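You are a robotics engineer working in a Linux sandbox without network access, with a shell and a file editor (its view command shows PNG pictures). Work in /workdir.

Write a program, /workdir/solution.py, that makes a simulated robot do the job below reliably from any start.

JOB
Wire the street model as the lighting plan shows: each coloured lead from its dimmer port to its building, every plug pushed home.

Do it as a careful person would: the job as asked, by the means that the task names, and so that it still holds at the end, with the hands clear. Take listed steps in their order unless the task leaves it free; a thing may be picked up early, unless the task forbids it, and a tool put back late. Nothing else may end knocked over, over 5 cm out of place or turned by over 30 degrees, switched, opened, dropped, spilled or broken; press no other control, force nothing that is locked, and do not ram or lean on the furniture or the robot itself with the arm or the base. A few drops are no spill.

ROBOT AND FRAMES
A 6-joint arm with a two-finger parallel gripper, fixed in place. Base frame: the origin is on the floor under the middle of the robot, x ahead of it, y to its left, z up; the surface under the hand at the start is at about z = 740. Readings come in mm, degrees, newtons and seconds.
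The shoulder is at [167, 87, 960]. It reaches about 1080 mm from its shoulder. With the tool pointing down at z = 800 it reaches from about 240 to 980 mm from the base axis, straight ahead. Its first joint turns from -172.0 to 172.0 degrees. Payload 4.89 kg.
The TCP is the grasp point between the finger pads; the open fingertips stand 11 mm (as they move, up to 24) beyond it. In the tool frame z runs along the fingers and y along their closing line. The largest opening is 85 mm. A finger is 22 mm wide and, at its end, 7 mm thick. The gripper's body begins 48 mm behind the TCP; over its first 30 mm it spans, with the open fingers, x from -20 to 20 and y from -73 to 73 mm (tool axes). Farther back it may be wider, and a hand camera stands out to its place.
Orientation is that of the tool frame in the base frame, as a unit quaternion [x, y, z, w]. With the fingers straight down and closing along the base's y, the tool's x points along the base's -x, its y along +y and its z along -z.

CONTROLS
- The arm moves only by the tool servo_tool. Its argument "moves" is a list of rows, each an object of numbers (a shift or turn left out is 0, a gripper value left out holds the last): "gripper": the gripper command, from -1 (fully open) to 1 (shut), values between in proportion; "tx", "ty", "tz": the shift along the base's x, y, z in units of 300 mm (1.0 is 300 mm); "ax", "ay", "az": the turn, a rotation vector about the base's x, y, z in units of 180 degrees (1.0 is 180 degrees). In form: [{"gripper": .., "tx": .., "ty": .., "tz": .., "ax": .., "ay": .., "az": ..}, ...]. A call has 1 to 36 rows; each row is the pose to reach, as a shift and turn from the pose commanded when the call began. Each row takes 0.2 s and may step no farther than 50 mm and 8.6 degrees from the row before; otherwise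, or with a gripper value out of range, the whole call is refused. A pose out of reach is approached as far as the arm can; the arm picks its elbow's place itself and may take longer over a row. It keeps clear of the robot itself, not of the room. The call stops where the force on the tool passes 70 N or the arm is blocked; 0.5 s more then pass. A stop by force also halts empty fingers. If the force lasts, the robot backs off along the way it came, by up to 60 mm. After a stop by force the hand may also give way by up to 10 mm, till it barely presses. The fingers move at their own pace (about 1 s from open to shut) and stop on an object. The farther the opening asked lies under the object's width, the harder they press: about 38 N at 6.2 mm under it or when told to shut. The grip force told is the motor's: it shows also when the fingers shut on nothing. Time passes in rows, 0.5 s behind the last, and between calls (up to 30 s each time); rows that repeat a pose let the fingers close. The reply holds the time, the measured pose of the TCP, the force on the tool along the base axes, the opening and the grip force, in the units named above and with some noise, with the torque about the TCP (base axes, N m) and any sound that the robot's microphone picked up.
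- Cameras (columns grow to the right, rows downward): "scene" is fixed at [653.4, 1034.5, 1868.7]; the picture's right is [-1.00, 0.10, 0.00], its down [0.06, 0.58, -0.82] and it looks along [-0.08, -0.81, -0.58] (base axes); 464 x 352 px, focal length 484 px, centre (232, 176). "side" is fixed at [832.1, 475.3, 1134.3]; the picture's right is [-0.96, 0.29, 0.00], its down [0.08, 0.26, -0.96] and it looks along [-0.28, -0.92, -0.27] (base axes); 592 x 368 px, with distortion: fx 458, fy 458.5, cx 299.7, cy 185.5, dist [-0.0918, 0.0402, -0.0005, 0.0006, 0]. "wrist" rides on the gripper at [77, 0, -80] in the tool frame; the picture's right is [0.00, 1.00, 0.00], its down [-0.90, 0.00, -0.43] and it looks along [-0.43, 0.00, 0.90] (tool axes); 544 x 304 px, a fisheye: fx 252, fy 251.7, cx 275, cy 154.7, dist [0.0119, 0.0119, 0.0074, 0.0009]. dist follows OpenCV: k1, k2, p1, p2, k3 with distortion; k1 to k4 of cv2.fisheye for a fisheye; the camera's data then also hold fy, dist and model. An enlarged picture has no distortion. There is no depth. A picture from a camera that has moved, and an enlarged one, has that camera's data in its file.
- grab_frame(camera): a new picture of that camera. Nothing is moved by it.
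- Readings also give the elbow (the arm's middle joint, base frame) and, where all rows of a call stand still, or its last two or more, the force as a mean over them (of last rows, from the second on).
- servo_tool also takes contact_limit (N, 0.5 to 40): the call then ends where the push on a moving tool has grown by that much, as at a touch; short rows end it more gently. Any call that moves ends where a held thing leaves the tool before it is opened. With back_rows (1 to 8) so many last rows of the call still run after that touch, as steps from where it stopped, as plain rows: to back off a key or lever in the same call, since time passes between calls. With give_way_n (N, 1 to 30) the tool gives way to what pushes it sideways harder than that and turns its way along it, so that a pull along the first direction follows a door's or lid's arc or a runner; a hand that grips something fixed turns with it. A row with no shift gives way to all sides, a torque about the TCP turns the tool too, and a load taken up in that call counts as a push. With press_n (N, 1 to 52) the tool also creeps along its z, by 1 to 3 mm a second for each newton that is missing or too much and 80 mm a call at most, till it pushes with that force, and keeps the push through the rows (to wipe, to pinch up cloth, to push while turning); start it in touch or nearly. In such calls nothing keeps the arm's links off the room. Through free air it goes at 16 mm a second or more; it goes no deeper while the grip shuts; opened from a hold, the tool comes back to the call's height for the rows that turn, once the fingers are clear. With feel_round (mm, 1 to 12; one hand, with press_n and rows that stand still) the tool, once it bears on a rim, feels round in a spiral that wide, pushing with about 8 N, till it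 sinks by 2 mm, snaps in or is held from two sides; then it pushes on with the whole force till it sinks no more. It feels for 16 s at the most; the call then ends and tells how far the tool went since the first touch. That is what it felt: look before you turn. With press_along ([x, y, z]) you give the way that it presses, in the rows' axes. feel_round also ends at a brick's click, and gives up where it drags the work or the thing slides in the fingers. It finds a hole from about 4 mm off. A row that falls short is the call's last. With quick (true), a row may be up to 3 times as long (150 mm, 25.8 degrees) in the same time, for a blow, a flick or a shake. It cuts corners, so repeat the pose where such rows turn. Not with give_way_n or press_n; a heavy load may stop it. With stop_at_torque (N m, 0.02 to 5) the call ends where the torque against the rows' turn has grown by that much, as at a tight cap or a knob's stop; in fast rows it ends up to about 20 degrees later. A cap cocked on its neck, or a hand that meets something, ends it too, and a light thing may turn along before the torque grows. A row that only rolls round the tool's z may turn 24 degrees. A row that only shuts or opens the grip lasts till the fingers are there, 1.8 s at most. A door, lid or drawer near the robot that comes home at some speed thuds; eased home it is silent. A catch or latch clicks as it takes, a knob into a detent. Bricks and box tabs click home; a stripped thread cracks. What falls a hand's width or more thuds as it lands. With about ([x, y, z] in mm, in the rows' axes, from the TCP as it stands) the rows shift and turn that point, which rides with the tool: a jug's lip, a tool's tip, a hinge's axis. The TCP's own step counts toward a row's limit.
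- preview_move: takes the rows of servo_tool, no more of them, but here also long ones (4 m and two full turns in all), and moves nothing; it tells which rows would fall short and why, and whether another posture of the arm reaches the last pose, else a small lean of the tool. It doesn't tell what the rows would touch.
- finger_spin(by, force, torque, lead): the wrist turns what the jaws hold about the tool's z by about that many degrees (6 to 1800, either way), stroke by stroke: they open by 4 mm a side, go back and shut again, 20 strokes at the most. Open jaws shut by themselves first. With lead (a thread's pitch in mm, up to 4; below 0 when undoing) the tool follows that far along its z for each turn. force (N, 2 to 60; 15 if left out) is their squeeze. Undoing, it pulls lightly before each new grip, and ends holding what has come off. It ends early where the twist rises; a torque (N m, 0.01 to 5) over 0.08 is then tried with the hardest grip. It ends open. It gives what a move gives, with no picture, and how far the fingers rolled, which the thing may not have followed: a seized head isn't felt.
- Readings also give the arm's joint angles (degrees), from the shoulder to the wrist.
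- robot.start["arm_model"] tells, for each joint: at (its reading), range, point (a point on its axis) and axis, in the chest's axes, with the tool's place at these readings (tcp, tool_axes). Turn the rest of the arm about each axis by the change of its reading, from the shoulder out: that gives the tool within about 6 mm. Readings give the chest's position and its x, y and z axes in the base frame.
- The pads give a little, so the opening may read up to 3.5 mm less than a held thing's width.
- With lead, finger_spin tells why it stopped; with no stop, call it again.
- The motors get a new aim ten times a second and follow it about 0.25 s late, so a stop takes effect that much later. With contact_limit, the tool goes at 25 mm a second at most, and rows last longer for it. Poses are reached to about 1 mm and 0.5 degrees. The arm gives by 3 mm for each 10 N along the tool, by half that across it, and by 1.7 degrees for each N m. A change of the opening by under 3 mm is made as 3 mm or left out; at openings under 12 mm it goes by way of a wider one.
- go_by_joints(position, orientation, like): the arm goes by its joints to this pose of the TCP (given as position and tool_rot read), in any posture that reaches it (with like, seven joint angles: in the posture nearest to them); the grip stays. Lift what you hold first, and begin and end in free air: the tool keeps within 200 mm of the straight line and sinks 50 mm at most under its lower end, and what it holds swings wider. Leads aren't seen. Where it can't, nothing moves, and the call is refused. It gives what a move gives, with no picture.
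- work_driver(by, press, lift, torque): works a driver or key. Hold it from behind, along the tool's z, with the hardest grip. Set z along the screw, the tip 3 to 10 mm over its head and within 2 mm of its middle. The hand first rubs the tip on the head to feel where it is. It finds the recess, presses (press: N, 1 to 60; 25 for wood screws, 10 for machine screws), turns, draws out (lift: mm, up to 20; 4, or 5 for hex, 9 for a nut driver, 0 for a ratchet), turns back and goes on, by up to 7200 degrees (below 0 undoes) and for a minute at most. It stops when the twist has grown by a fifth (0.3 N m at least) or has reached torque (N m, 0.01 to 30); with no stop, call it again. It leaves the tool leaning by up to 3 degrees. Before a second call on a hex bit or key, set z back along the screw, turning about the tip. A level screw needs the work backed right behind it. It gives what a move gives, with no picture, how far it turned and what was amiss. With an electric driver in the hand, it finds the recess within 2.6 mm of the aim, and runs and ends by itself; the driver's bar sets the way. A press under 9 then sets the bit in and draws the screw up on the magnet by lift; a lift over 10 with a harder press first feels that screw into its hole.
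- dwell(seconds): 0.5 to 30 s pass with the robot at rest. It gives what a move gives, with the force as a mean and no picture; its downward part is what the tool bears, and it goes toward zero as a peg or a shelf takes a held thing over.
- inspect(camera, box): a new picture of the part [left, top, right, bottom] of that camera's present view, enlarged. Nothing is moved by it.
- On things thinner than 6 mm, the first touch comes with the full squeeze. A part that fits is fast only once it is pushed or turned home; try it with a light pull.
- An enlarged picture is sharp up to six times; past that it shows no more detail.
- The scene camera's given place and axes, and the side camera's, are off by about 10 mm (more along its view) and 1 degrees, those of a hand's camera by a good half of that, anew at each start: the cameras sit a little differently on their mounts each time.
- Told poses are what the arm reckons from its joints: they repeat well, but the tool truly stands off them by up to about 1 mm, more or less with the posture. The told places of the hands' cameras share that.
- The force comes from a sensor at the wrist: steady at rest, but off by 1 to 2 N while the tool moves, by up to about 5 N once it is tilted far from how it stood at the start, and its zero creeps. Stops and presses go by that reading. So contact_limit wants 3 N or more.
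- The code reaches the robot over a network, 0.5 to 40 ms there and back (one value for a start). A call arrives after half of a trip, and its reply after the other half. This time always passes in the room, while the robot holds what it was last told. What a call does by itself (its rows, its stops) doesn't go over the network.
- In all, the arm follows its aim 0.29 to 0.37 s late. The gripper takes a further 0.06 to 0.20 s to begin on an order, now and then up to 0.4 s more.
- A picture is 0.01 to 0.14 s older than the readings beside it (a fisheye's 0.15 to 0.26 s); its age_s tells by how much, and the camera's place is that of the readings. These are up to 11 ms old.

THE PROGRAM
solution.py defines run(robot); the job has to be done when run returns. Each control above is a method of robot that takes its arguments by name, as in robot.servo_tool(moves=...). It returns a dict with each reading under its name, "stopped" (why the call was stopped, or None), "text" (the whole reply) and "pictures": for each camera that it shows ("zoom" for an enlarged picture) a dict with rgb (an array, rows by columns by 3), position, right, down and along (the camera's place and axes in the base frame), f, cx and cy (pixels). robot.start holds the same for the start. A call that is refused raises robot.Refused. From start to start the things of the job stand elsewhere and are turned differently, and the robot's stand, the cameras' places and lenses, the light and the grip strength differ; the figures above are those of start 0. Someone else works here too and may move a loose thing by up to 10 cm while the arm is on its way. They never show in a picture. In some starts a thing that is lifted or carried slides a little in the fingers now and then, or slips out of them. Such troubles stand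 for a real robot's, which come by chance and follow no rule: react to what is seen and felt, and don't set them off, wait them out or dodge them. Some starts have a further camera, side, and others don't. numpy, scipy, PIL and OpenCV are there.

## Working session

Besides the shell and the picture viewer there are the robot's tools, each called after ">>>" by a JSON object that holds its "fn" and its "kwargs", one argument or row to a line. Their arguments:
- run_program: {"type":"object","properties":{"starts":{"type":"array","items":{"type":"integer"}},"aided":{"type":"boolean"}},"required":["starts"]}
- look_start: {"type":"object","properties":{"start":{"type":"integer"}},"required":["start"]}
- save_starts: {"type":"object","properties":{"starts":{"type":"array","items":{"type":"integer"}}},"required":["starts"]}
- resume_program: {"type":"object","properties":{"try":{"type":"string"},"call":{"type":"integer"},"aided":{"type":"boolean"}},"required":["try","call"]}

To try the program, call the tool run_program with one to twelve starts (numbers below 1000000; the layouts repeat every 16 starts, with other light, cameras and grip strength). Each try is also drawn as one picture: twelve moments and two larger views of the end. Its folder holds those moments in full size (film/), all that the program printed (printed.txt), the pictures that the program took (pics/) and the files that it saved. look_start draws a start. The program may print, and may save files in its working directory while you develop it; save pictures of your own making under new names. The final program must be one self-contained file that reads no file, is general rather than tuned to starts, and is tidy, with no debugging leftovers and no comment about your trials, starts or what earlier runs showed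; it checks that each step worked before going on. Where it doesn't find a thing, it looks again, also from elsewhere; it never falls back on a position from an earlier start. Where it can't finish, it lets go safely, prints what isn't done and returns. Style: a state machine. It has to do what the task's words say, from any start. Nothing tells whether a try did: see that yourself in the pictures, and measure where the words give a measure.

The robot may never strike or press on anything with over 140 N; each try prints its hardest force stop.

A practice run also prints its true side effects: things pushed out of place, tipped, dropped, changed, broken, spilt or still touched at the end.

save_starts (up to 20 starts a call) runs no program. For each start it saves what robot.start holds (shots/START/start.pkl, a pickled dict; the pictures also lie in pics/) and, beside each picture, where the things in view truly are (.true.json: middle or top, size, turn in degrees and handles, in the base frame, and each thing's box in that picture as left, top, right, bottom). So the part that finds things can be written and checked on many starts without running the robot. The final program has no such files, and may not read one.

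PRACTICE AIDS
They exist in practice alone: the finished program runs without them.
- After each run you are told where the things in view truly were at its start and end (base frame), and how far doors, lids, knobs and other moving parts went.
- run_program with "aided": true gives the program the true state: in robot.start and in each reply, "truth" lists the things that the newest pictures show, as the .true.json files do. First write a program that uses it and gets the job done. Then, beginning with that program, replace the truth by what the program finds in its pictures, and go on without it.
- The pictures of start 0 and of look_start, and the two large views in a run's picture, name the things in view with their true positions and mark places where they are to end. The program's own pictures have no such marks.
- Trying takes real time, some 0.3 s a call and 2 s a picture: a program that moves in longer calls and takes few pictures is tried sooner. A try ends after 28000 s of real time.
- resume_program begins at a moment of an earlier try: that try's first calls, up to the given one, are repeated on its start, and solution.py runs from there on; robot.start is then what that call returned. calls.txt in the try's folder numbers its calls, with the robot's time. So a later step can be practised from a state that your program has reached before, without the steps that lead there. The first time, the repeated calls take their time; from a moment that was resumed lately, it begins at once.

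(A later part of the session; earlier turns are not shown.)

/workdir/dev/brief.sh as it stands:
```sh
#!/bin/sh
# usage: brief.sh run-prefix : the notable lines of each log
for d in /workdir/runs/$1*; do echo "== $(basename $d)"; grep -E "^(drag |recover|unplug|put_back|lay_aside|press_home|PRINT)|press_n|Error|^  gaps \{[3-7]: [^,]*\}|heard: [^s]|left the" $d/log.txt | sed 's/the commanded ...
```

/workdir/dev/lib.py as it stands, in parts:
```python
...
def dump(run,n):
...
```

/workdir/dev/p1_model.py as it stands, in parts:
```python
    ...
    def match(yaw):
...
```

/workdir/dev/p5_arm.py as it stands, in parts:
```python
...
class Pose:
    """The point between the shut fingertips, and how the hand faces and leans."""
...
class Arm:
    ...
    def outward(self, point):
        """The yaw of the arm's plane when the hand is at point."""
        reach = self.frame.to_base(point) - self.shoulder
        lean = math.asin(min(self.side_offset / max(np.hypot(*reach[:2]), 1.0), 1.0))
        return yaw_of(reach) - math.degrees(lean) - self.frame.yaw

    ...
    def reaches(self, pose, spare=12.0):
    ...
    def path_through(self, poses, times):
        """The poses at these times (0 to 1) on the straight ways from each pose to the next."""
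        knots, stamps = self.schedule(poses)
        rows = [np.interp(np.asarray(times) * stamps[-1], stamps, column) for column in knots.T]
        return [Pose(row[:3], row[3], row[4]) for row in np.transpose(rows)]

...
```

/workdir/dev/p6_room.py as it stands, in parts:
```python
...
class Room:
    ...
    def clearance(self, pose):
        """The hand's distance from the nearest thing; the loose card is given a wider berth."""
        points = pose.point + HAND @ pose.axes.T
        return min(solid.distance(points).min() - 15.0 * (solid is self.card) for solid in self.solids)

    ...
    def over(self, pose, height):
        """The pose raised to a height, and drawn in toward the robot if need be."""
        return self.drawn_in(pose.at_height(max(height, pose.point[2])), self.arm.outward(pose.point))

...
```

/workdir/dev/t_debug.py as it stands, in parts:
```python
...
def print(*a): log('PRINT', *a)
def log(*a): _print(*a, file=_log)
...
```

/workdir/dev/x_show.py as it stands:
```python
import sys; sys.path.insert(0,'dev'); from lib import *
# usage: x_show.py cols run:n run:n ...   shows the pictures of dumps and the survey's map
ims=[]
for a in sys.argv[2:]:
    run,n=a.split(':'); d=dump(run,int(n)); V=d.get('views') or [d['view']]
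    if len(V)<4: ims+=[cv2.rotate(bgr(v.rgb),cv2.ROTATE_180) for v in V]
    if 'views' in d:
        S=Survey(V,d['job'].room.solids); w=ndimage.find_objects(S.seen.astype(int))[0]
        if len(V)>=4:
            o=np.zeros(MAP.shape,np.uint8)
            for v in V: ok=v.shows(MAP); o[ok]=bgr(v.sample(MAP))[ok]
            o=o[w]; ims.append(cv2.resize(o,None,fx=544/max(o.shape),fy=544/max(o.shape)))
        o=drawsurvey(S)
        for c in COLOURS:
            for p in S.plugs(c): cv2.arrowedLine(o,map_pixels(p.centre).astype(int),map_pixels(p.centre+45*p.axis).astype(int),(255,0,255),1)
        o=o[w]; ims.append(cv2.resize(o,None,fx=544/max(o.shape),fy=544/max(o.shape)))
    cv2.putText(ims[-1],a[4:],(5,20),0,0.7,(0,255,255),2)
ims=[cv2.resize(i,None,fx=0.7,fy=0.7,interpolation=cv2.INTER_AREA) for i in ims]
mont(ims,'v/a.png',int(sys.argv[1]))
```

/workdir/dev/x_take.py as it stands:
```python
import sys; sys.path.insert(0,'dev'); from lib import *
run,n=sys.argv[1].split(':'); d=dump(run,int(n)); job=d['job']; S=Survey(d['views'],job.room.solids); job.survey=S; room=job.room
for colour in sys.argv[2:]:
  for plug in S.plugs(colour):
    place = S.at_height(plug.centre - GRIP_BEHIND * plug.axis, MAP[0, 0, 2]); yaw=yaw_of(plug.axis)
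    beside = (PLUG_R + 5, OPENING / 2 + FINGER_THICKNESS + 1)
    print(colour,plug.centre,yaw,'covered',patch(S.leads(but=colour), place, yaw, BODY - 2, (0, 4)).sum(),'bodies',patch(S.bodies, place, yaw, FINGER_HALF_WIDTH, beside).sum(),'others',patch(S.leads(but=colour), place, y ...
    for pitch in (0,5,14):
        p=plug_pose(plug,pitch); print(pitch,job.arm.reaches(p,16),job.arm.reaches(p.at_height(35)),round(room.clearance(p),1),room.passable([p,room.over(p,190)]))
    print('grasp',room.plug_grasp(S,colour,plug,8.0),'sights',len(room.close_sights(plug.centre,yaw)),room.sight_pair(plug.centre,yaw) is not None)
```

```bash
cd /workdir && dev/brief.sh 021 130
```

```text
== 021_start0
drag #30 t=49 blue 4 at [-15. 430. 417.   0.  -1.] gap 24.9
  gaps {4: 0.0} [([-14.0, 37.0, 38.0], 0, 90), ([-33.0, 235.0, 7.0], 109, 90)]
unplug #74 t=132 blue 8 at [-74. 336. 301.   0.  -1.] gap 25.5
    #80 {} [-52.7  36.4  29.7] F [ 0.8 -0.5  0.3] gap 13.6 ['heard: pop']
lay_aside #80 t=147 blue 4 at [-53.  36.  30.   0.   5.] gap 13.6
PRINT lay_aside: there is no clear way for the hand
recover #80 t=147 blue 4 at [-53.  36.  30.   0.   5.] gap 13.6
lay_aside #80 t=147 blue 4 at [-53.  36.  30.   0.   5.] gap 13.6
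PRINT lay_aside: there is no clear way for the hand
recover #80 t=147 blue 4 at [-53.  36.  30.   0.   5.] gap 13.6
lay_aside #80 t=147 blue 4 at [-53.  36.  30.   0.   5.] gap 13.6
PRINT lay_aside: there is no clear way for the hand
recover #80 t=147 blue 4 at [-53.  36.  30.   0.   5.] gap 13.6
lay_aside #80 t=147 blue 4 at [-53.  36.  30.   0.   5.] gap 13.6
PRINT lay_aside: there is no clear way for the hand
recover #80 t=147 blue 4 at [-53.  36.  30.   0.   5.] gap 13.6
lay_aside #80 t=147 blue 4 at [-53.  36.  30.   0.   5.] gap 13.6
PRINT lay_aside: there is no clear way for the hand
recover #80 t=147 blue 4 at [-53.  36.  30.   0.   5.] gap 13.6
lay_aside #80 t=147 blue 4 at [-53.  36.  30.   0.   5.] gap 13.6
PRINT lay_aside: there is no clear way for the hand
recover #80 t=147 blue 4 at [-53.  36.  30.   0.   5.] gap 13.6
lay_aside #80 t=147 blue 4 at [-53.  36.  30.   0.   5.] gap 13.6
PRINT lay_aside: there is no clear way for the hand
recover #80 t=147 blue 4 at [-53.  36.  30.   0.   5.] gap 13.6
lay_aside #80 t=147 blue 4 at [-53.  36.  30.   0.   5.] gap 13.6
PRINT lay_aside: there is no clear way for the hand
recover #80 t=147 blue 4 at [-53.  36.  30.   0.   5.] gap 13.6
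lay_aside #80 t=147 blue 4 at [-53.  36.  30.   0.   5.] gap 13.6
PRINT lay_aside: there is no clear way for the hand
recover #80 t=147 blue 4 at [-53.  36.  30.   0.   5.] gap 13.6
lay_aside #80 t=147 blue 4 at [-53.  36.  30.   0.   5.] gap 13.6
PRINT lay_aside: there is no clear way for the hand
recover #80 t=147 blue 4 at [-53.  36.  30.   0.   5.] gap 13.6
lay_aside #80 t=147 blue 4 at [-53.  36.  30.   0.   5.] gap 13.6
PRINT lay_aside: there is no clear way for the hand
recover #80 t=147 blue 4 at [-53.  36.  30.   0.   5.] gap 13.6
lay_aside #80 t=147 blue 4 at [-53.  36.  30.   0.   5.] gap 13.6
PRINT lay_aside: there is no clear way for the hand
recover #80 t=147 blue 4 at [-53.  36.  30.   0.   5.] gap 13.6
drag #92 t=163 green 6 at [ -15. -400.  417.    0.   -1.] gap 25.2
  gaps {6: 0.0} [([-87.0, 281.0, 7.0], 62, 90), ([-14.0, -35.0, 38.0], 0, 90)]
drag #164 t=295 yellow 5 at [ -15. -400.  417.    0.   -1.] gap 25.5
  gaps {5: 0.0} [([-14.0, 1.0, 38.0], 0, 90)]
unplug #203 t=370 yellow 0 at [ -74. -300.  301.   -0.   -1.] gap 24.9
    #209 {} [-52.1   0.1  30.1] F [ 0.9 -0.8  0.9] gap 13.6 ['heard: pop']
lay_aside #209 t=385 yellow 5 at [-52.   0.  30.   0.   5.] gap 13.6
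PRINT lay_aside: there is no clear way for the hand
recover #209 t=385 yellow 5 at [-52.   0.  30.   0.   5.] gap 13.6
lay_aside #209 t=385 yellow 5 at [-52.   0.  30.   0.   5.] gap 13.6
PRINT lay_aside: there is no clear way for the hand
recover #209 t=385 yellow 5 at [-52.   0.  30.   0.   5.] gap 13.6
lay_aside #209 t=385 yellow 5 at [-52.   0.  30.   0.   5.] gap 13.6
PRINT lay_aside: there is no clear way for the hand
recover #209 t=385 yellow 5 at [-52.   0.  30.   0.   5.] gap 13.6
lay_aside #209 t=385 yellow 5 at [-52.   0.  30.   0.   5.] gap 13.6
PRINT lay_aside: there is no clear way for the hand
recover #209 t=385 yellow 5 at [-52.   0.  30.   0.   5.] gap 13.6
lay_aside #209 t=385 yellow 5 at [-52.   0.  30.   0.   5.] gap 13.6
PRINT lay_aside: there is no clear way for the hand
recover #209 t=385 yellow 5 at [-52.   0.  30.   0.   5.] gap 13.6
lay_aside #209 t=385 yellow 5 at [-52.   0.  30.   0.   5.] gap 13.6
PRINT lay_aside: there is no clear way for the hand
recover #209 t=385 yellow 5 at [-52.   0.  30.   0.   5.] gap 13.6
lay_aside #209 t=385 yellow 5 at [-52.   0.  30.   0.   5.] gap 13.6
PRINT lay_aside: there is no clear way for the hand
recover #209 t=385 yellow 5 at [-52.   0.  30.   0.   5.] gap 13.6
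lay_aside #209 t=385 yellow 5 at [-52.   0.  30.   0.   5.] gap 13.6
PRINT lay_aside: there is no clear way for the hand
recover #209 t=385 yellow 5 at [-52.   0.  30.   0.   5.] gap 13.6
lay_aside #209 t=385 yellow 5 at [-52.   0.  30.   0.   5.] gap 13.6
PRINT lay_aside: there is no clear way for the hand
recover #209 t=385 yellow 5 at [-52.   0.  30.   0.   5.] gap 13.6
lay_aside #209 t=385 yellow 5 at [-52.   0.  30.   0.   5.] gap 13.6
PRINT lay_aside: there is no clear way for the hand
recover #209 t=385 yellow 5 at [-52.   0.  30.   0.   5.] gap 13.6
lay_aside #209 t=385 yellow 5 at [-52.   0.  30.   0.   5.] gap 13.6
PRINT lay_aside: there is no clear way for the hand
recover #209 t=385 yellow 5 at [-52.   0.  30.   0.   5.] gap 13.6
lay_aside #209 t=385 yellow 5 at [-52.   0.  30.   0.   5.] gap 13.6
PRINT lay_aside: there is no clear way for the hand
recover #209 t=385 yellow 5 at [-52.   0.  30.   0.   5.] gap 13.6
  gaps {3: -0.25} [([-14.0, 73.0, 38.0], 0, 90), ([-97.0, -245.0, 7.0], -59, 90)]
  gaps {7: -0.25} [([-14.0, -71.0, 38.0], 0, 90), ([-103.0, -373.0, 7.0], -62, 90)]
PRINT not done: 2 of the blue lead's plugs aren't in
PRINT not done: 2 of the yellow lead's plugs aren't in
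== 021_start1
drag #30 t=51 blue 4 at [-86. 430. 399.   0.   9.] gap 25.1
  gaps {4: 0.0} [([-71.0, 334.0, 7.0], 53, 90), ([-14.0, 37.0, 38.0], 0, 90)]
drag #104 t=185 green 6 at [-86. 430. 399.   0.   9.] gap 25.1
  gaps {6: 0.0} [([-123.0, 270.0, 7.0], 65, 90), ([-14.0, -35.0, 38.0], 0, 90)]
drag #176 t=318 yellow 5 at [ -15. -400.  417.    0.   -1.] gap 25.7
  gaps {5: 0.5} [([-15.0, 1.0, 37.0], 0, 92), ([-58.0, -271.0, 7.0], -49, 90)]
  gaps {7: 0.0} [([-14.0, -71.0, 38.0], 0, 90), ([-72.0, -313.0, 7.0], -53, 90)]
drag #297 t=544 red 3 at [ -15. -400.  417.    0.   -1.] gap 25.7
  gaps {3: 0.25} [([-15.0, 73.0, 38.0], 0, 90), ([-129.0, -250.0, 7.0], -74, 90)]
== 021_start3
drag #30 t=49 red 3 at [-51. 430. 410.  -0.   4.] gap 25.3
  gaps {3: 0.25} [([-16.0, 72.0, 38.0], 0, 90), ([-74.0, -264.0, 7.0], -65, 89)]
drag #109 t=191 white 7 at [ -15. -400.  417.    0.   -1.] gap 24.9
  gaps {7: 0.0} [([-16.0, -72.0, 38.0], 0, 90), ([-79.0, -379.0, 7.0], -58, 90)]
drag #186 t=330 blue 4 at [ -15. -400.  417.    0.   -1.] gap 25.5
  gaps {4: 0.25} [([-48.0, 400.0, 7.0], 50, 90), ([-16.0, 36.0, 38.0], 0, 90)]
unplug #229 t=413 blue 8 at [-74. 336. 301.  -0.  -1.] gap 25.5
    #235 {} [-51.5  36.1  30.4] F [ 0.4  1.1 -0.2] gap 13.6 ['heard: pop']
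lay_aside #235 t=428 blue 4 at [-53.  37.  30.   0.   5.] gap 13.6
PRINT lay_aside: there is no clear way for the hand
recover #235 t=428 blue 4 at [-53.  37.  30.   0.   5.] gap 13.6
lay_aside #235 t=428 blue 4 at [-53.  37.  30.   0.   5.] gap 13.6
PRINT lay_aside: there is no clear way for the hand
recover #235 t=428 blue 4 at [-53.  37.  30.   0.   5.] gap 13.6
lay_aside #235 t=428 blue 4 at [-53.  37.  30.   0.   5.] gap 13.6
PRINT lay_aside: there is no clear way for the hand
recover #235 t=428 blue 4 at [-53.  37.  30.   0.   5.] gap 13.6
lay_aside #235 t=428 blue 4 at [-53.  37.  30.   0.   5.] gap 13.6
PRINT lay_aside: there is no clear way for the hand
recover #235 t=428 blue 4 at [-53.  37.  30.   0.   5.] gap 13.6
lay_aside #235 t=428 blue 4 at [-53.  37.  30.   0.   5.] gap 13.6
PRINT lay_aside: there is no clear way for the hand
recover #235 t=428 blue 4 at [-53.  37.  30.   0.   5.] gap 13.6
lay_aside #235 t=428 blue 4 at [-53.  37.  30.   0.   5.] gap 13.6
PRINT lay_aside: there is no clear way for the hand
recover #235 t=428 blue 4 at [-53.  37.  30.   0.   5.] gap 13.6
lay_aside #235 t=428 blue 4 at [-53.  37.  30.   0.   5.] gap 13.6
PRINT lay_aside: there is no clear way for the hand
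recover #235 t=428 blue 4 at [-53.  37.  30.   0.   5.] gap 13.6
lay_aside #235 t=428 blue 4 at [-53.  37.  30.   0.   5.] gap 13.6
PRINT lay_aside: there is no clear way for the hand
recover #235 t=428 blue 4 at [-53.  37.  30.   0.   5.] gap 13.6
lay_aside #235 t=428 blue 4 at [-53.  37.  30.   0.   5.] gap 13.6
PRINT lay_aside: there is no clear way for the hand
recover #235 t=428 blue 4 at [-53.  37.  30.   0.   5.] gap 13.6
lay_aside #235 t=428 blue 4 at [-53.  37.  30.   0.   5.] gap 13.6
PRINT lay_aside: there is no clear way for the hand
recover #235 t=428 blue 4 at [-53.  37.  30.   0.   5.] gap 13.6
lay_aside #235 t=428 blue 4 at [-53.  37.  30.   0.   5.] gap 13.6
PRINT lay_aside: there is no clear way for the hand
recover #235 t=428 blue 4 at [-53.  37.  30.   0.   5.] gap 13.6
lay_aside #235 t=428 blue 4 at [-53.  37.  30.   0.   5.] gap 13.6
PRINT lay_aside: there is no clear way for the hand
recover #235 t=428 blue 4 at [-53.  37.  30.   0.   5.] gap 13.6
drag #247 t=444 green 6 at [ -15. -400.  417.    0.   -1.] gap 25.3
  gaps {6: 0.0} [([-16.0, -36.0, 38.0], 0, 90), ([-107.0, 346.0, 8.0], -118, 86)]
unplug #291 t=526 green 9 at [-74. 264. 301.  -0.  -1.] gap 25.3
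    #297 {} [-52.5 -35.9  30.2] F [ 1.1  0.2 -0.2] gap 13.6 ['heard: pop']
lay_aside #297 t=540 green 6 at [-52. -36.  31.  -0.   5.] gap 13.6
PRINT lay_aside: there is no clear way for the hand
recover #297 t=540 green 6 at [-52. -36.  31.  -0.   5.] gap 13.6
lay_aside #297 t=540 green 6 at [-52. -36.  31.  -0.   5.] gap 13.6
PRINT lay_aside: there is no clear way for the hand
recover #297 t=540 green 6 at [-52. -36.  31.  -0.   5.] gap 13.6
lay_aside #297 t=540 green 6 at [-52. -36.  31.  -0.   5.] gap 13.6
PRINT lay_aside: there is no clear way for the hand
recover #297 t=540 green 6 at [-52. -36.  31.  -0.   5.] gap 13.6
lay_aside #297 t=540 green 6 at [-52. -36.  31.  -0.   5.] gap 13.6
PRINT lay_aside: there is no clear way for the hand
recover #297 t=540 green 6 at [-52. -36.  31.  -0.   5.] gap 13.6
lay_aside #297 t=540 green 6 at [-52. -36.  31.  -0.   5.] gap 13.6
PRINT lay_aside: there is no clear way for the hand
recover #297 t=540 green 6 at [-52. -36.  31.  -0.   5.] gap 13.6
lay_aside #297 t=540 green 6 at [-52. -36.  31.  -0.   5.] gap 13.6
PRINT lay_aside: there is no clear way for the hand
recover #297 t=540 green 6 at [-52. -36.  31.  -0.   5.] gap 13.6
lay_aside #297 t=540 green 6 at [-52. -36.  31.  -0.   5.] gap 13.6
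PRINT lay_aside: there is no clear way for the hand
recover #297 t=540 green 6 at [-52. -36.  31.  -0.   5.] gap 13.6
lay_aside #297 t=540 green 6 at [-52. -36.  31.  -0.   5.] gap 13.6
PRINT lay_aside: there is no clear way for the hand
recover #297 t=540 green 6 at [-52. -36.  31.  -0.   5.] gap 13.6
lay_aside #297 t=540 green 6 at [-52. -36.  31.  -0.   5.] gap 13.6
PRINT lay_aside: there is no clear way for the hand
recover #297 t=540 green 6 at [-52. -36.  31.  -0.   5.] gap 13.6
lay_aside #297 t=540 green 6 at [-52. -36.  31.  -0.   5.] gap 13.6
PRINT lay_aside: there is no clear way for the hand
recover #297 t=540 green 6 at [-52. -36.  31.  -0.   5.] gap 13.6
lay_aside #297 t=540 green 6 at [-52. -36.  31.  -0.   5.] gap 13.6
PRINT lay_aside: there is no clear way for the hand
recover #297 t=540 green 6 at [-52. -36.  31.  -0.   5.] gap 13.6
lay_aside #297 t=540 green 6 at [-52. -36.  31.  -0.   5.] gap 13.6
PRINT lay_aside: there is no clear way for the hand
recover #297 t=540 green 6 at [-52. -36.  31.  -0.   5.] gap 13.6
drag #304 t=551 yellow 5 at [ -15. -400.  417.    0.   -1.] gap 25.3
  gaps {5: 0.0} [([-16.0, 0.0, 38.0], 0, 90), ([-101.0, -271.0, 7.0], -48, 90)]
PRINT not done: 2 of the blue lead's plugs aren't in
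PRINT not done: 2 of the green lead's plugs aren't in
== 021_start4
drag #30 t=50 green 6 at [-15. 430. 417.   0.  -1.] gap 25.7
  gaps {6: -0.25} [([-73.0, 267.0, 7.0], 67, 90), ([-14.0, -35.0, 38.0], 0, 90)]
  gaps {4: 0.0} [([-51.0, 301.0, 7.0], 49, 90), ([-15.0, 37.0, 38.0], 0, 90)]
drag #161 t=282 yellow 5 at [ -15. -400.  417.    0.   -1.] gap 25.1
  gaps {5: 0.0} [([-15.0, 1.0, 38.0], 0, 90), ([-38.0, -276.0, 7.0], -45, 90)]
drag #229 t=403 red 3 at [ -15. -400.  417.    0.   -1.] gap 25.7
  gaps {3: 0.25} [([-15.0, 73.0, 38.0], 0, 90), ([-0.0, -290.0, 7.0], -44, 89)]
  gaps {7: 0.0} [([-145.0, -13.0, 10.0], -142, 80), ([-15.0, -71.0, 38.0], 0, 90)]
    #362 {'press_n': 40.0, 'feel_round': 5.0} [-15.7 127.7  38.8] F [-5.6 -2.1 -1.5] gap 13.9 ['the tool went since the first touc
PRINT plug_in: the white plug didn't go home
recover #365 t=648 white 2 at [-43. 127.  33.   0.  -0.] gap 13.9
put_back #365 t=648 white 2 at [-43. 127.  33.   0.  -0.] gap 13.9
== 021_start7
drag #30 t=50 red 3 at [-86. 430. 399.   0.   9.] gap 25.2
  gaps {3: 0.25} [([-16.0, 72.0, 38.0], 0, 90), ([-126.0, -244.0, 7.0], -65, 90)]
drag #107 t=189 green 6 at [ -15. -400.  417.    0.   -1.] gap 25.2
drag #126 t=226 blue 4 at [ -15. -400.  417.    0.   -1.] gap 25.2
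  gaps {4: 0.25} [([-89.0, 333.0, 7.0], 50, 90), ([-16.0, 37.0, 37.0], 1, 93)]
  gaps {6: -0.25} [([-95.0, 291.0, 7.0], 81, 90), ([-16.0, -35.0, 38.0], 0, 90)]
drag #257 t=457 yellow 5 at [ -15. -400.  417.    0.   -1.] gap 25.2
  gaps {5: 0.25} [([-16.0, 1.0, 38.0], 0, 90), ([-40.0, -306.0, 7.0], -62, 90)]
drag #326 t=583 white 7 at [ -15. -400.  417.    0.   -1.] gap 25.2
  gaps {7: 0.25} [([-16.0, -71.0, 38.0], 0, 90), ([-99.0, -382.0, 7.0], -62, 90)]
== 021_start8
drag #30 t=49 blue 4 at [-86. 430. 399.   0.   9.] gap 24.5
drag #49 t=81 green 6 at [ -15. -400.  417.   -0.   -1.] gap 25.2
  gaps {4: 0.0} [([-52.0, 333.0, 7.0], 53, 90), ([-13.0, 36.0, 38.0], 0, 90)]
  gaps {6: 0.25} [([-89.0, 299.0, 7.0], 85, 90), ([-13.0, -37.0, 38.0], 0, 90)]
drag #179 t=310 yellow 5 at [ -15. -400.  417.   -0.   -1.] gap 25.5
PRINT pick: the fingers met something over the yellow plug
recover #201 t=354 yellow 5 at [ -21. -282.    5.  -34.    5.] gap 24.8
drag #208 t=361 yellow 5 at [ -15. -400.  417.   -0.   -1.] gap 24.8
  gaps {5: 0.25} [([-14.0, -1.0, 38.0], 0, 90), ([-69.0, -292.0, 7.0], -100, 90)]
drag #277 t=482 red 3 at [ -15. -400.  417.   -0.   -1.] gap 25.5
  gaps {3: 0.25} [([-13.0, 71.0, 38.0], 0, 90), ([-84.0, -268.0, 7.0], -59, 90)]
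  gaps {7: 0.0} [([-14.0, -73.0, 38.0], 0, 90), ([-95.0, -370.0, 7.0], -60, 90)]
```

```bash
cd /workdir && cat > dev/brief.sh <<'E'
#!/bin/sh
# usage: brief.sh run-prefix : the notable lines of each log
for d in /workdir/runs/$1*; do echo "== $(basename $d)"; python3 - $d/log.txt ${2:-200} <<'P'
import sys,re
line=''; seen=set()
for l in open(sys.argv[1]):
    l=l.rstrip().split('; the commanded pose')[0]
    m=re.match(r'(drag|unplug|put_back|lay_aside|press_home|reseat|nudge) #(\d+) t=\d+ (\w+)',l)
    if m:
        if l not in seen: line+=f' {m[1]}#{m[2]}:{m[3]}'
        seen.add(l); continue
    m=re.match(r'  gaps \{([3-7]): ([^,]*)\} (.*)',l)
    if m:
        far=[p for p in eval(m[3]) if abs(p[0][2]-38)>3]
        line+=f' [{m[1]}:{" ".join("%d,%d,%d"%tuple(p[0]) for p in far)}]'; continue
    if re.search(r'^PRINT|press_n|Error|heard: (?!snap|pop)|left the',l) and (line or l not in seen):
        if line: print(line); line=''
        print('   ',l.strip()[:int(sys.argv[2])]); seen.add(l)
print(line)
P
done
E
cat > /tmp/t.py <<'E'
import sys; sys.path.insert(0,'dev'); from lib import *
d=dump('021_start0',9); job=d['job']; room=job.room; room.filled={}
start=Pose(np.array([-53,36,30.]),0,5); goal=Pose(np.array([-80,532,470.]),-90,0)
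way=[start,room.over(start,470),goal]
print([w.vector for w in way])
for p in job.arm.path_through(way,np.linspace(0,1,20)): print(p.vector,job.arm.reaches(p,2),round(room.clearance(p)), job.arm.outward(p.point))
E
python3 /tmp/t.py
```

```text
[array([-53.,  36.,  30.,   0.,   5.]), array([-53.,  36., 470.,   0.,   5.]), array([-80., 532., 470., -90.,   0.])]
[-53.  36.  30.  -0.   5.] True 39 -7.870327761083232
[-53.   36.   79.5  -0.    5. ] True 44 -7.870327761083232
[-53.  36. 129.  -0.   5.] True 74 -7.870327761083232
[-53.   36.  178.5  -0.    5. ] True 118 -7.870327761083232
[-53.   36.  228.1  -0.    5. ] True 146 -7.870327761083232
[-53.   36.  277.6  -0.    5. ] True 182 -7.870327761083232
[-53.   36.  327.1  -0.    5. ] True 223 -7.870327761083232
[-53.   36.  376.6  -0.    5. ] True 267 -7.870327761083232
[-53.   36.  426.1  -0.    5. ] True 305 -7.870327761083232
[-53.3  41.6 470.   -1.    4.9] True 330 -7.254079705469465
[-56.   90.6 470.   -9.9   4.4] True 339 -1.819419129244757
[-58.6 139.7 470.  -18.8   4. ] True 344 3.571266639520971
[-61.3 188.7 470.  -27.7   3.5] True 350 8.828933466032211
[-64.  237.7 470.  -36.6   3. ] True 351 13.879980402977665
[-66.7 286.8 470.  -45.5   2.5] True 352 18.670289272759113
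[-69.3 335.8 470.  -54.4   2. ] True 358 23.16569032601413
[-72.  384.9 470.  -63.3   1.5] True 370 27.349798948136836
[-74.7 433.9 470.  -72.2   1. ] True 387 31.22046841718724
[-77.3 483.  470.  -81.1   0.5] True 409 34.78591896963591
[-80. 532. 470. -90.   0.] False 434 38.06122022116226
```

```bash
cd /workdir && for r in 0 3; do grep -B1 -A3 -E "^unplug" runs/021_start$r/log.txt | grep -B0 survey | cut -c1-150; done; awk '/^pick #(32|33|34|35)/,/^verify/' runs/021_start4/log.txt | sed 's/the commanded pose.*//' | cut -c1-220
```

```text
  survey d9 1 {'blue': [([-34.0, 235.0], 108)]}
--
  survey d28 1 {'yellow': [([-39.0, -202.0], -32)]}
  survey d33 1 {'blue': [([-45.0, 402.0], 52)]}
--
  survey d42 1 {'green': [([-105.0, 347.0], 76)]}
pick #344 t=596 white 2 at [-125.   20.  417.    0.   -1.] gap 25.1
  survey d51 1 {'white': [([-148.0, -19.0], -144)]}
  survey d52 1 {'white': [([-149.0, -17.0], -140)]}
  fit (array([-150.8,  -18.8,    9.2]), -144.4, 0.2) truth [([-145.0, -13.0, 10.0], -142, 80), ([-15.0, -71.0, 38.0], 0, 90)]
    #352 {'contact_limit': 6.0} [-148.   -17.     4.6] F [ 0.2 -0.6  0.2] gap 25.1 []
carry #354 t=617 white 2 at [-148.  -17.   95. -144.    0.] gap 13.9
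  inhand d53 [-3.3 -0.  -4.6] -0.1 centre [-38.6 126.6  37.8] truth [([-46.0, 127.0, 38.0], -3, 81), ([-15.0, -70.0, 38.0], -5, 89)]
plug_in #358 t=631 white 2 at [-42. 127.  33.  -0.  -0.] gap 13.9
    #361 {'contact_limit': 24.0} [-20.3 127.3  32.7] F [-1.1 -0.8 -1. ] gap 13.9 ["stopped in row 15: the force on the tool changed by as much as was asked; 
    #362 {'press_n': 40.0, 'feel_round': 5.0} [-15.7 127.7  38.8] F [-5.6 -2.1 -1.5] gap 13.9 ['the tool went since the first touch: [5.9, -5.7, 5.8]', 'stopped in row 3: it sank and bears again, or is held from two side
    eased [-0.6  0.5  1.8] [-11.7 127.7  42.8]
PRINT plug_in: the white plug didn't go home
recover #365 t=648 white 2 at [-43. 127.  33.   0.  -0.] gap 13.9
put_back #365 t=648 white 2 at [-43. 127.  33.   0.  -0.] gap 13.9
    #367 {'contact_limit': 4.0} [-90.4 228.1   3.4] F [-0.1 -0.8  0.6] gap 13.9 ["stopped in row 10: the force on the tool changed by as much as was asked; 
choose #369 t=661 white 2 at [-90. 228. 110.  55.   5.] gap 24.8
find_other_end #369 t=661 white 2 at [-90. 228. 110.  55.   5.] gap 24.8
  survey d54 1 {'white': [([-96.0, 212.0], 64)]}
pick #371 t=664 white 2 at [-74. 228. 301.   0.  -1.] gap 24.8
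  survey d55 1 {'white': [([-95.0, 215.0], 64)]}
  survey d56 1 {'white': [([-98.0, 215.0], 68)]}
  fit (array([-96.9, 211.8,   7. ]), 64.4, 0.0) truth [([-97.0, 212.0, 7.0], -115, 90), ([-15.0, -70.0, 38.0], -4, 89)]
    #379 {'contact_limit': 6.0} [-97.5 209.4   5.4] F [ 0.5 -0.2  1.5] gap 24.8 []
carry #381 t=683 white 2 at [-98. 209.  95.  64.   0.] gap 13.9
  inhand d57 [-3.   0.  -1.8] -0.1 centre [-38.7 127.5  37.7] truth [([-39.0, 127.0, 38.0], -180, 90), ([-16.0, -71.0, 38.0], -3, 90)]
plug_in #384 t=691 white 2 at [-41. 127.  36.   0.  -0.] gap 13.9
    #387 {'contact_limit': 24.0} [-18.1 127.5  36.2] F [-22.9  -0.9   4.3] gap 13.9 ['heard: snap']
    eased [-1.1 -0.4 -0.7] [-15.1 127.5  37.7]
  gaps {2: 0.0} [([-15.0, 128.0, 38.0], -180, 90), ([-16.0, -71.0, 38.0], -3, 90)]
choose #393 t=704 white 2 at [  1. 127. 210.  -0. -11.] gap 24.8
verify #393 t=704 white 2 at [  1. 127. 210.  -0. -11.] gap 24.8
```

```bash
cd /workdir && python3 dev/x_take.py 021_start3:33 blue; python3 dev/x_take.py 021_start3:42 green; python3 dev/x_take.py 021_start0:28 yellow; grep -E "survey d(1|3|4|5|2[0-9]) |dragged|^(drag|pick|tow)" runs/021_start0/log.txt | head -24 | cut -c1-230; grep -E -A12 "^choose #(30|31|32)" runs/021_start4/log.txt | cut -c1-200 | head -24
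```

```text
blue [-44.8 402.5   7. ] 52.0 covered 0 bodies 180 others 256
0 True True 76.8 True
5 True True 71.7 True
14 True True 63.4 True
grasp None sights 10 True
green [-105.3  347.4    7. ] 76.0 covered 0 bodies 127 others 166
0 True True 65.5 True
5 True True 62.8 True
14 True True 59.3 True
grasp None sights 10 True
yellow [ -38.9 -201.7    7. ] -32.0 covered 0 bodies 0 others 1
0 True True 0.0 True
5 True True 0.0 True
14 True True 0.0 True
grasp None sights 10 True
  survey d1 4 {'red': [([50.0, -339.0], -16), ([39.0, -382.0], -16)], 'yellow': [([150.0, -268.0], -24), ([132.0, -308.0], -24)], 'white': [([74.0, -521.0], 20), ([59.0, -480.0], 20)]}
drag #30 t=49 blue 4 at [-15. 430. 417.   0.  -1.] gap 24.9
  survey d3 1 {'blue': [], 'green': []}
  dragged [-11.  318.    0.  295.5   0. ] hand [-183.4  392.   110.   -71.9    0. ]
  survey d4 4 {'blue': [([-6.0, 304.0], 36), ([-27.0, 345.0], 12)], 'green': [([230.0, 329.0], 0), ([230.0, 372.0], 0)]}
  survey d5 4 {'red': [([51.0, -338.0], -12), ([40.0, -381.0], -12)], 'yellow': [([149.0, -267.0], -24), ([132.0, -308.0], -24)], 'white': [([74.0, -520.0], 20), ([59.0, -479.0], 20)]}
pick #49 t=82 blue 4 at [ -15. -400.  417.    0.   -1.] gap 25.2
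tow #59 t=106 blue 4 at [-31. 344.  95.  10.   5.] gap 13.6
drag #92 t=163 green 6 at [ -15. -400.  417.    0.   -1.] gap 25.2
  dragged [  5. 350.   0.  86.   0.] hand [-239.3  372.   110.    80.7    0. ]
pick #111 t=199 green 6 at [ -15. -400.  417.    0.   -1.] gap 25.2
tow #121 t=223 green 6 at [-32. 312.  95.  -5.   5.] gap 13.6
pick #136 t=250 green 9 at [-74. 264. 301.  -0.  -1.] gap 25.5
  survey d20 1 {'green': [([-87.0, 283.0], 64)]}
  survey d22 4 {'red': [([50.0, -339.0], -16), ([39.0, -382.0], -16)], 'yellow': [([149.0, -267.0], -24), ([132.0, -308.0], -24)], 'white': [([74.0, -520.0], 20), ([59.0, -480.0], 20)]}
drag #164 t=295 yellow 5 at [ -15. -400.  417.    0.   -1.] gap 25.5
  survey d23 1 {'yellow': []}
  dragged [ -69.  -214.     0.  -111.7    0. ] hand [-268.7 -255.   110.   -90.8    0. ]
  survey d24 4 {'red': [([39.0, -382.0], -16), ([50.0, -339.0], -16)], 'yellow': [([-52.0, -217.0], -4), ([-55.0, -287.0], -4)], 'white': [([74.0, -520.0], 20), ([59.0, -480.0], 20)]}
pick #178 t=323 yellow 5 at [ -15. -400.  417.    0.   -1.] gap 25.2
  survey d25 1 {'red': [], 'yellow': [([-54.0, -287.0], -4)]}
  survey d26 1 {'red': [], 'yellow': [([-55.0, -288.0], -8), ([-56.0, -218.0], -4)]}
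tow #188 t=344 yellow 5 at [ -60. -286.   95.   -6.    0.] gap 13.6
  survey d28 1 {'yellow': [([-39.0, -202.0], -32)]}
```

```bash
cd /workdir && grep -E "survey d4[5-9]|survey d50|^(pick|tow|carry) #3[0-4]" runs/021_start4/log.txt | cut -c1-200; python3 dev/x_show.py 6 021_start0:4 021_start0:24 021_start3:28 021_start3:33 021_start3:42 021_start4:44 021_start4:50 021_start8:30
```

```text
  survey d45 4 {'white': []}
pick #313 t=541 white 7 at [-15. 430. 417.   0.  -1.] gap 24.8
  survey d46 1 {'white': [([-125.0, 55.0], 52), ([-157.0, 3.0], -116)]}
  survey d47 1 {'white': [([-157.0, 4.0], -112), ([-128.0, 54.0], 48)]}
tow #323 t=562 white 7 at [-156.    8.   95. -112.    5.] gap 13.6
carry #323 t=562 white 7 at [-156.    8.   95. -112.    5.] gap 13.6
  survey d49 1 {'white': []}
  survey d50 4 {'white': [([-146.0, -16.0], -140)]}
pick #344 t=596 white 2 at [-125.   20.  417.    0.   -1.] gap 25.1
```

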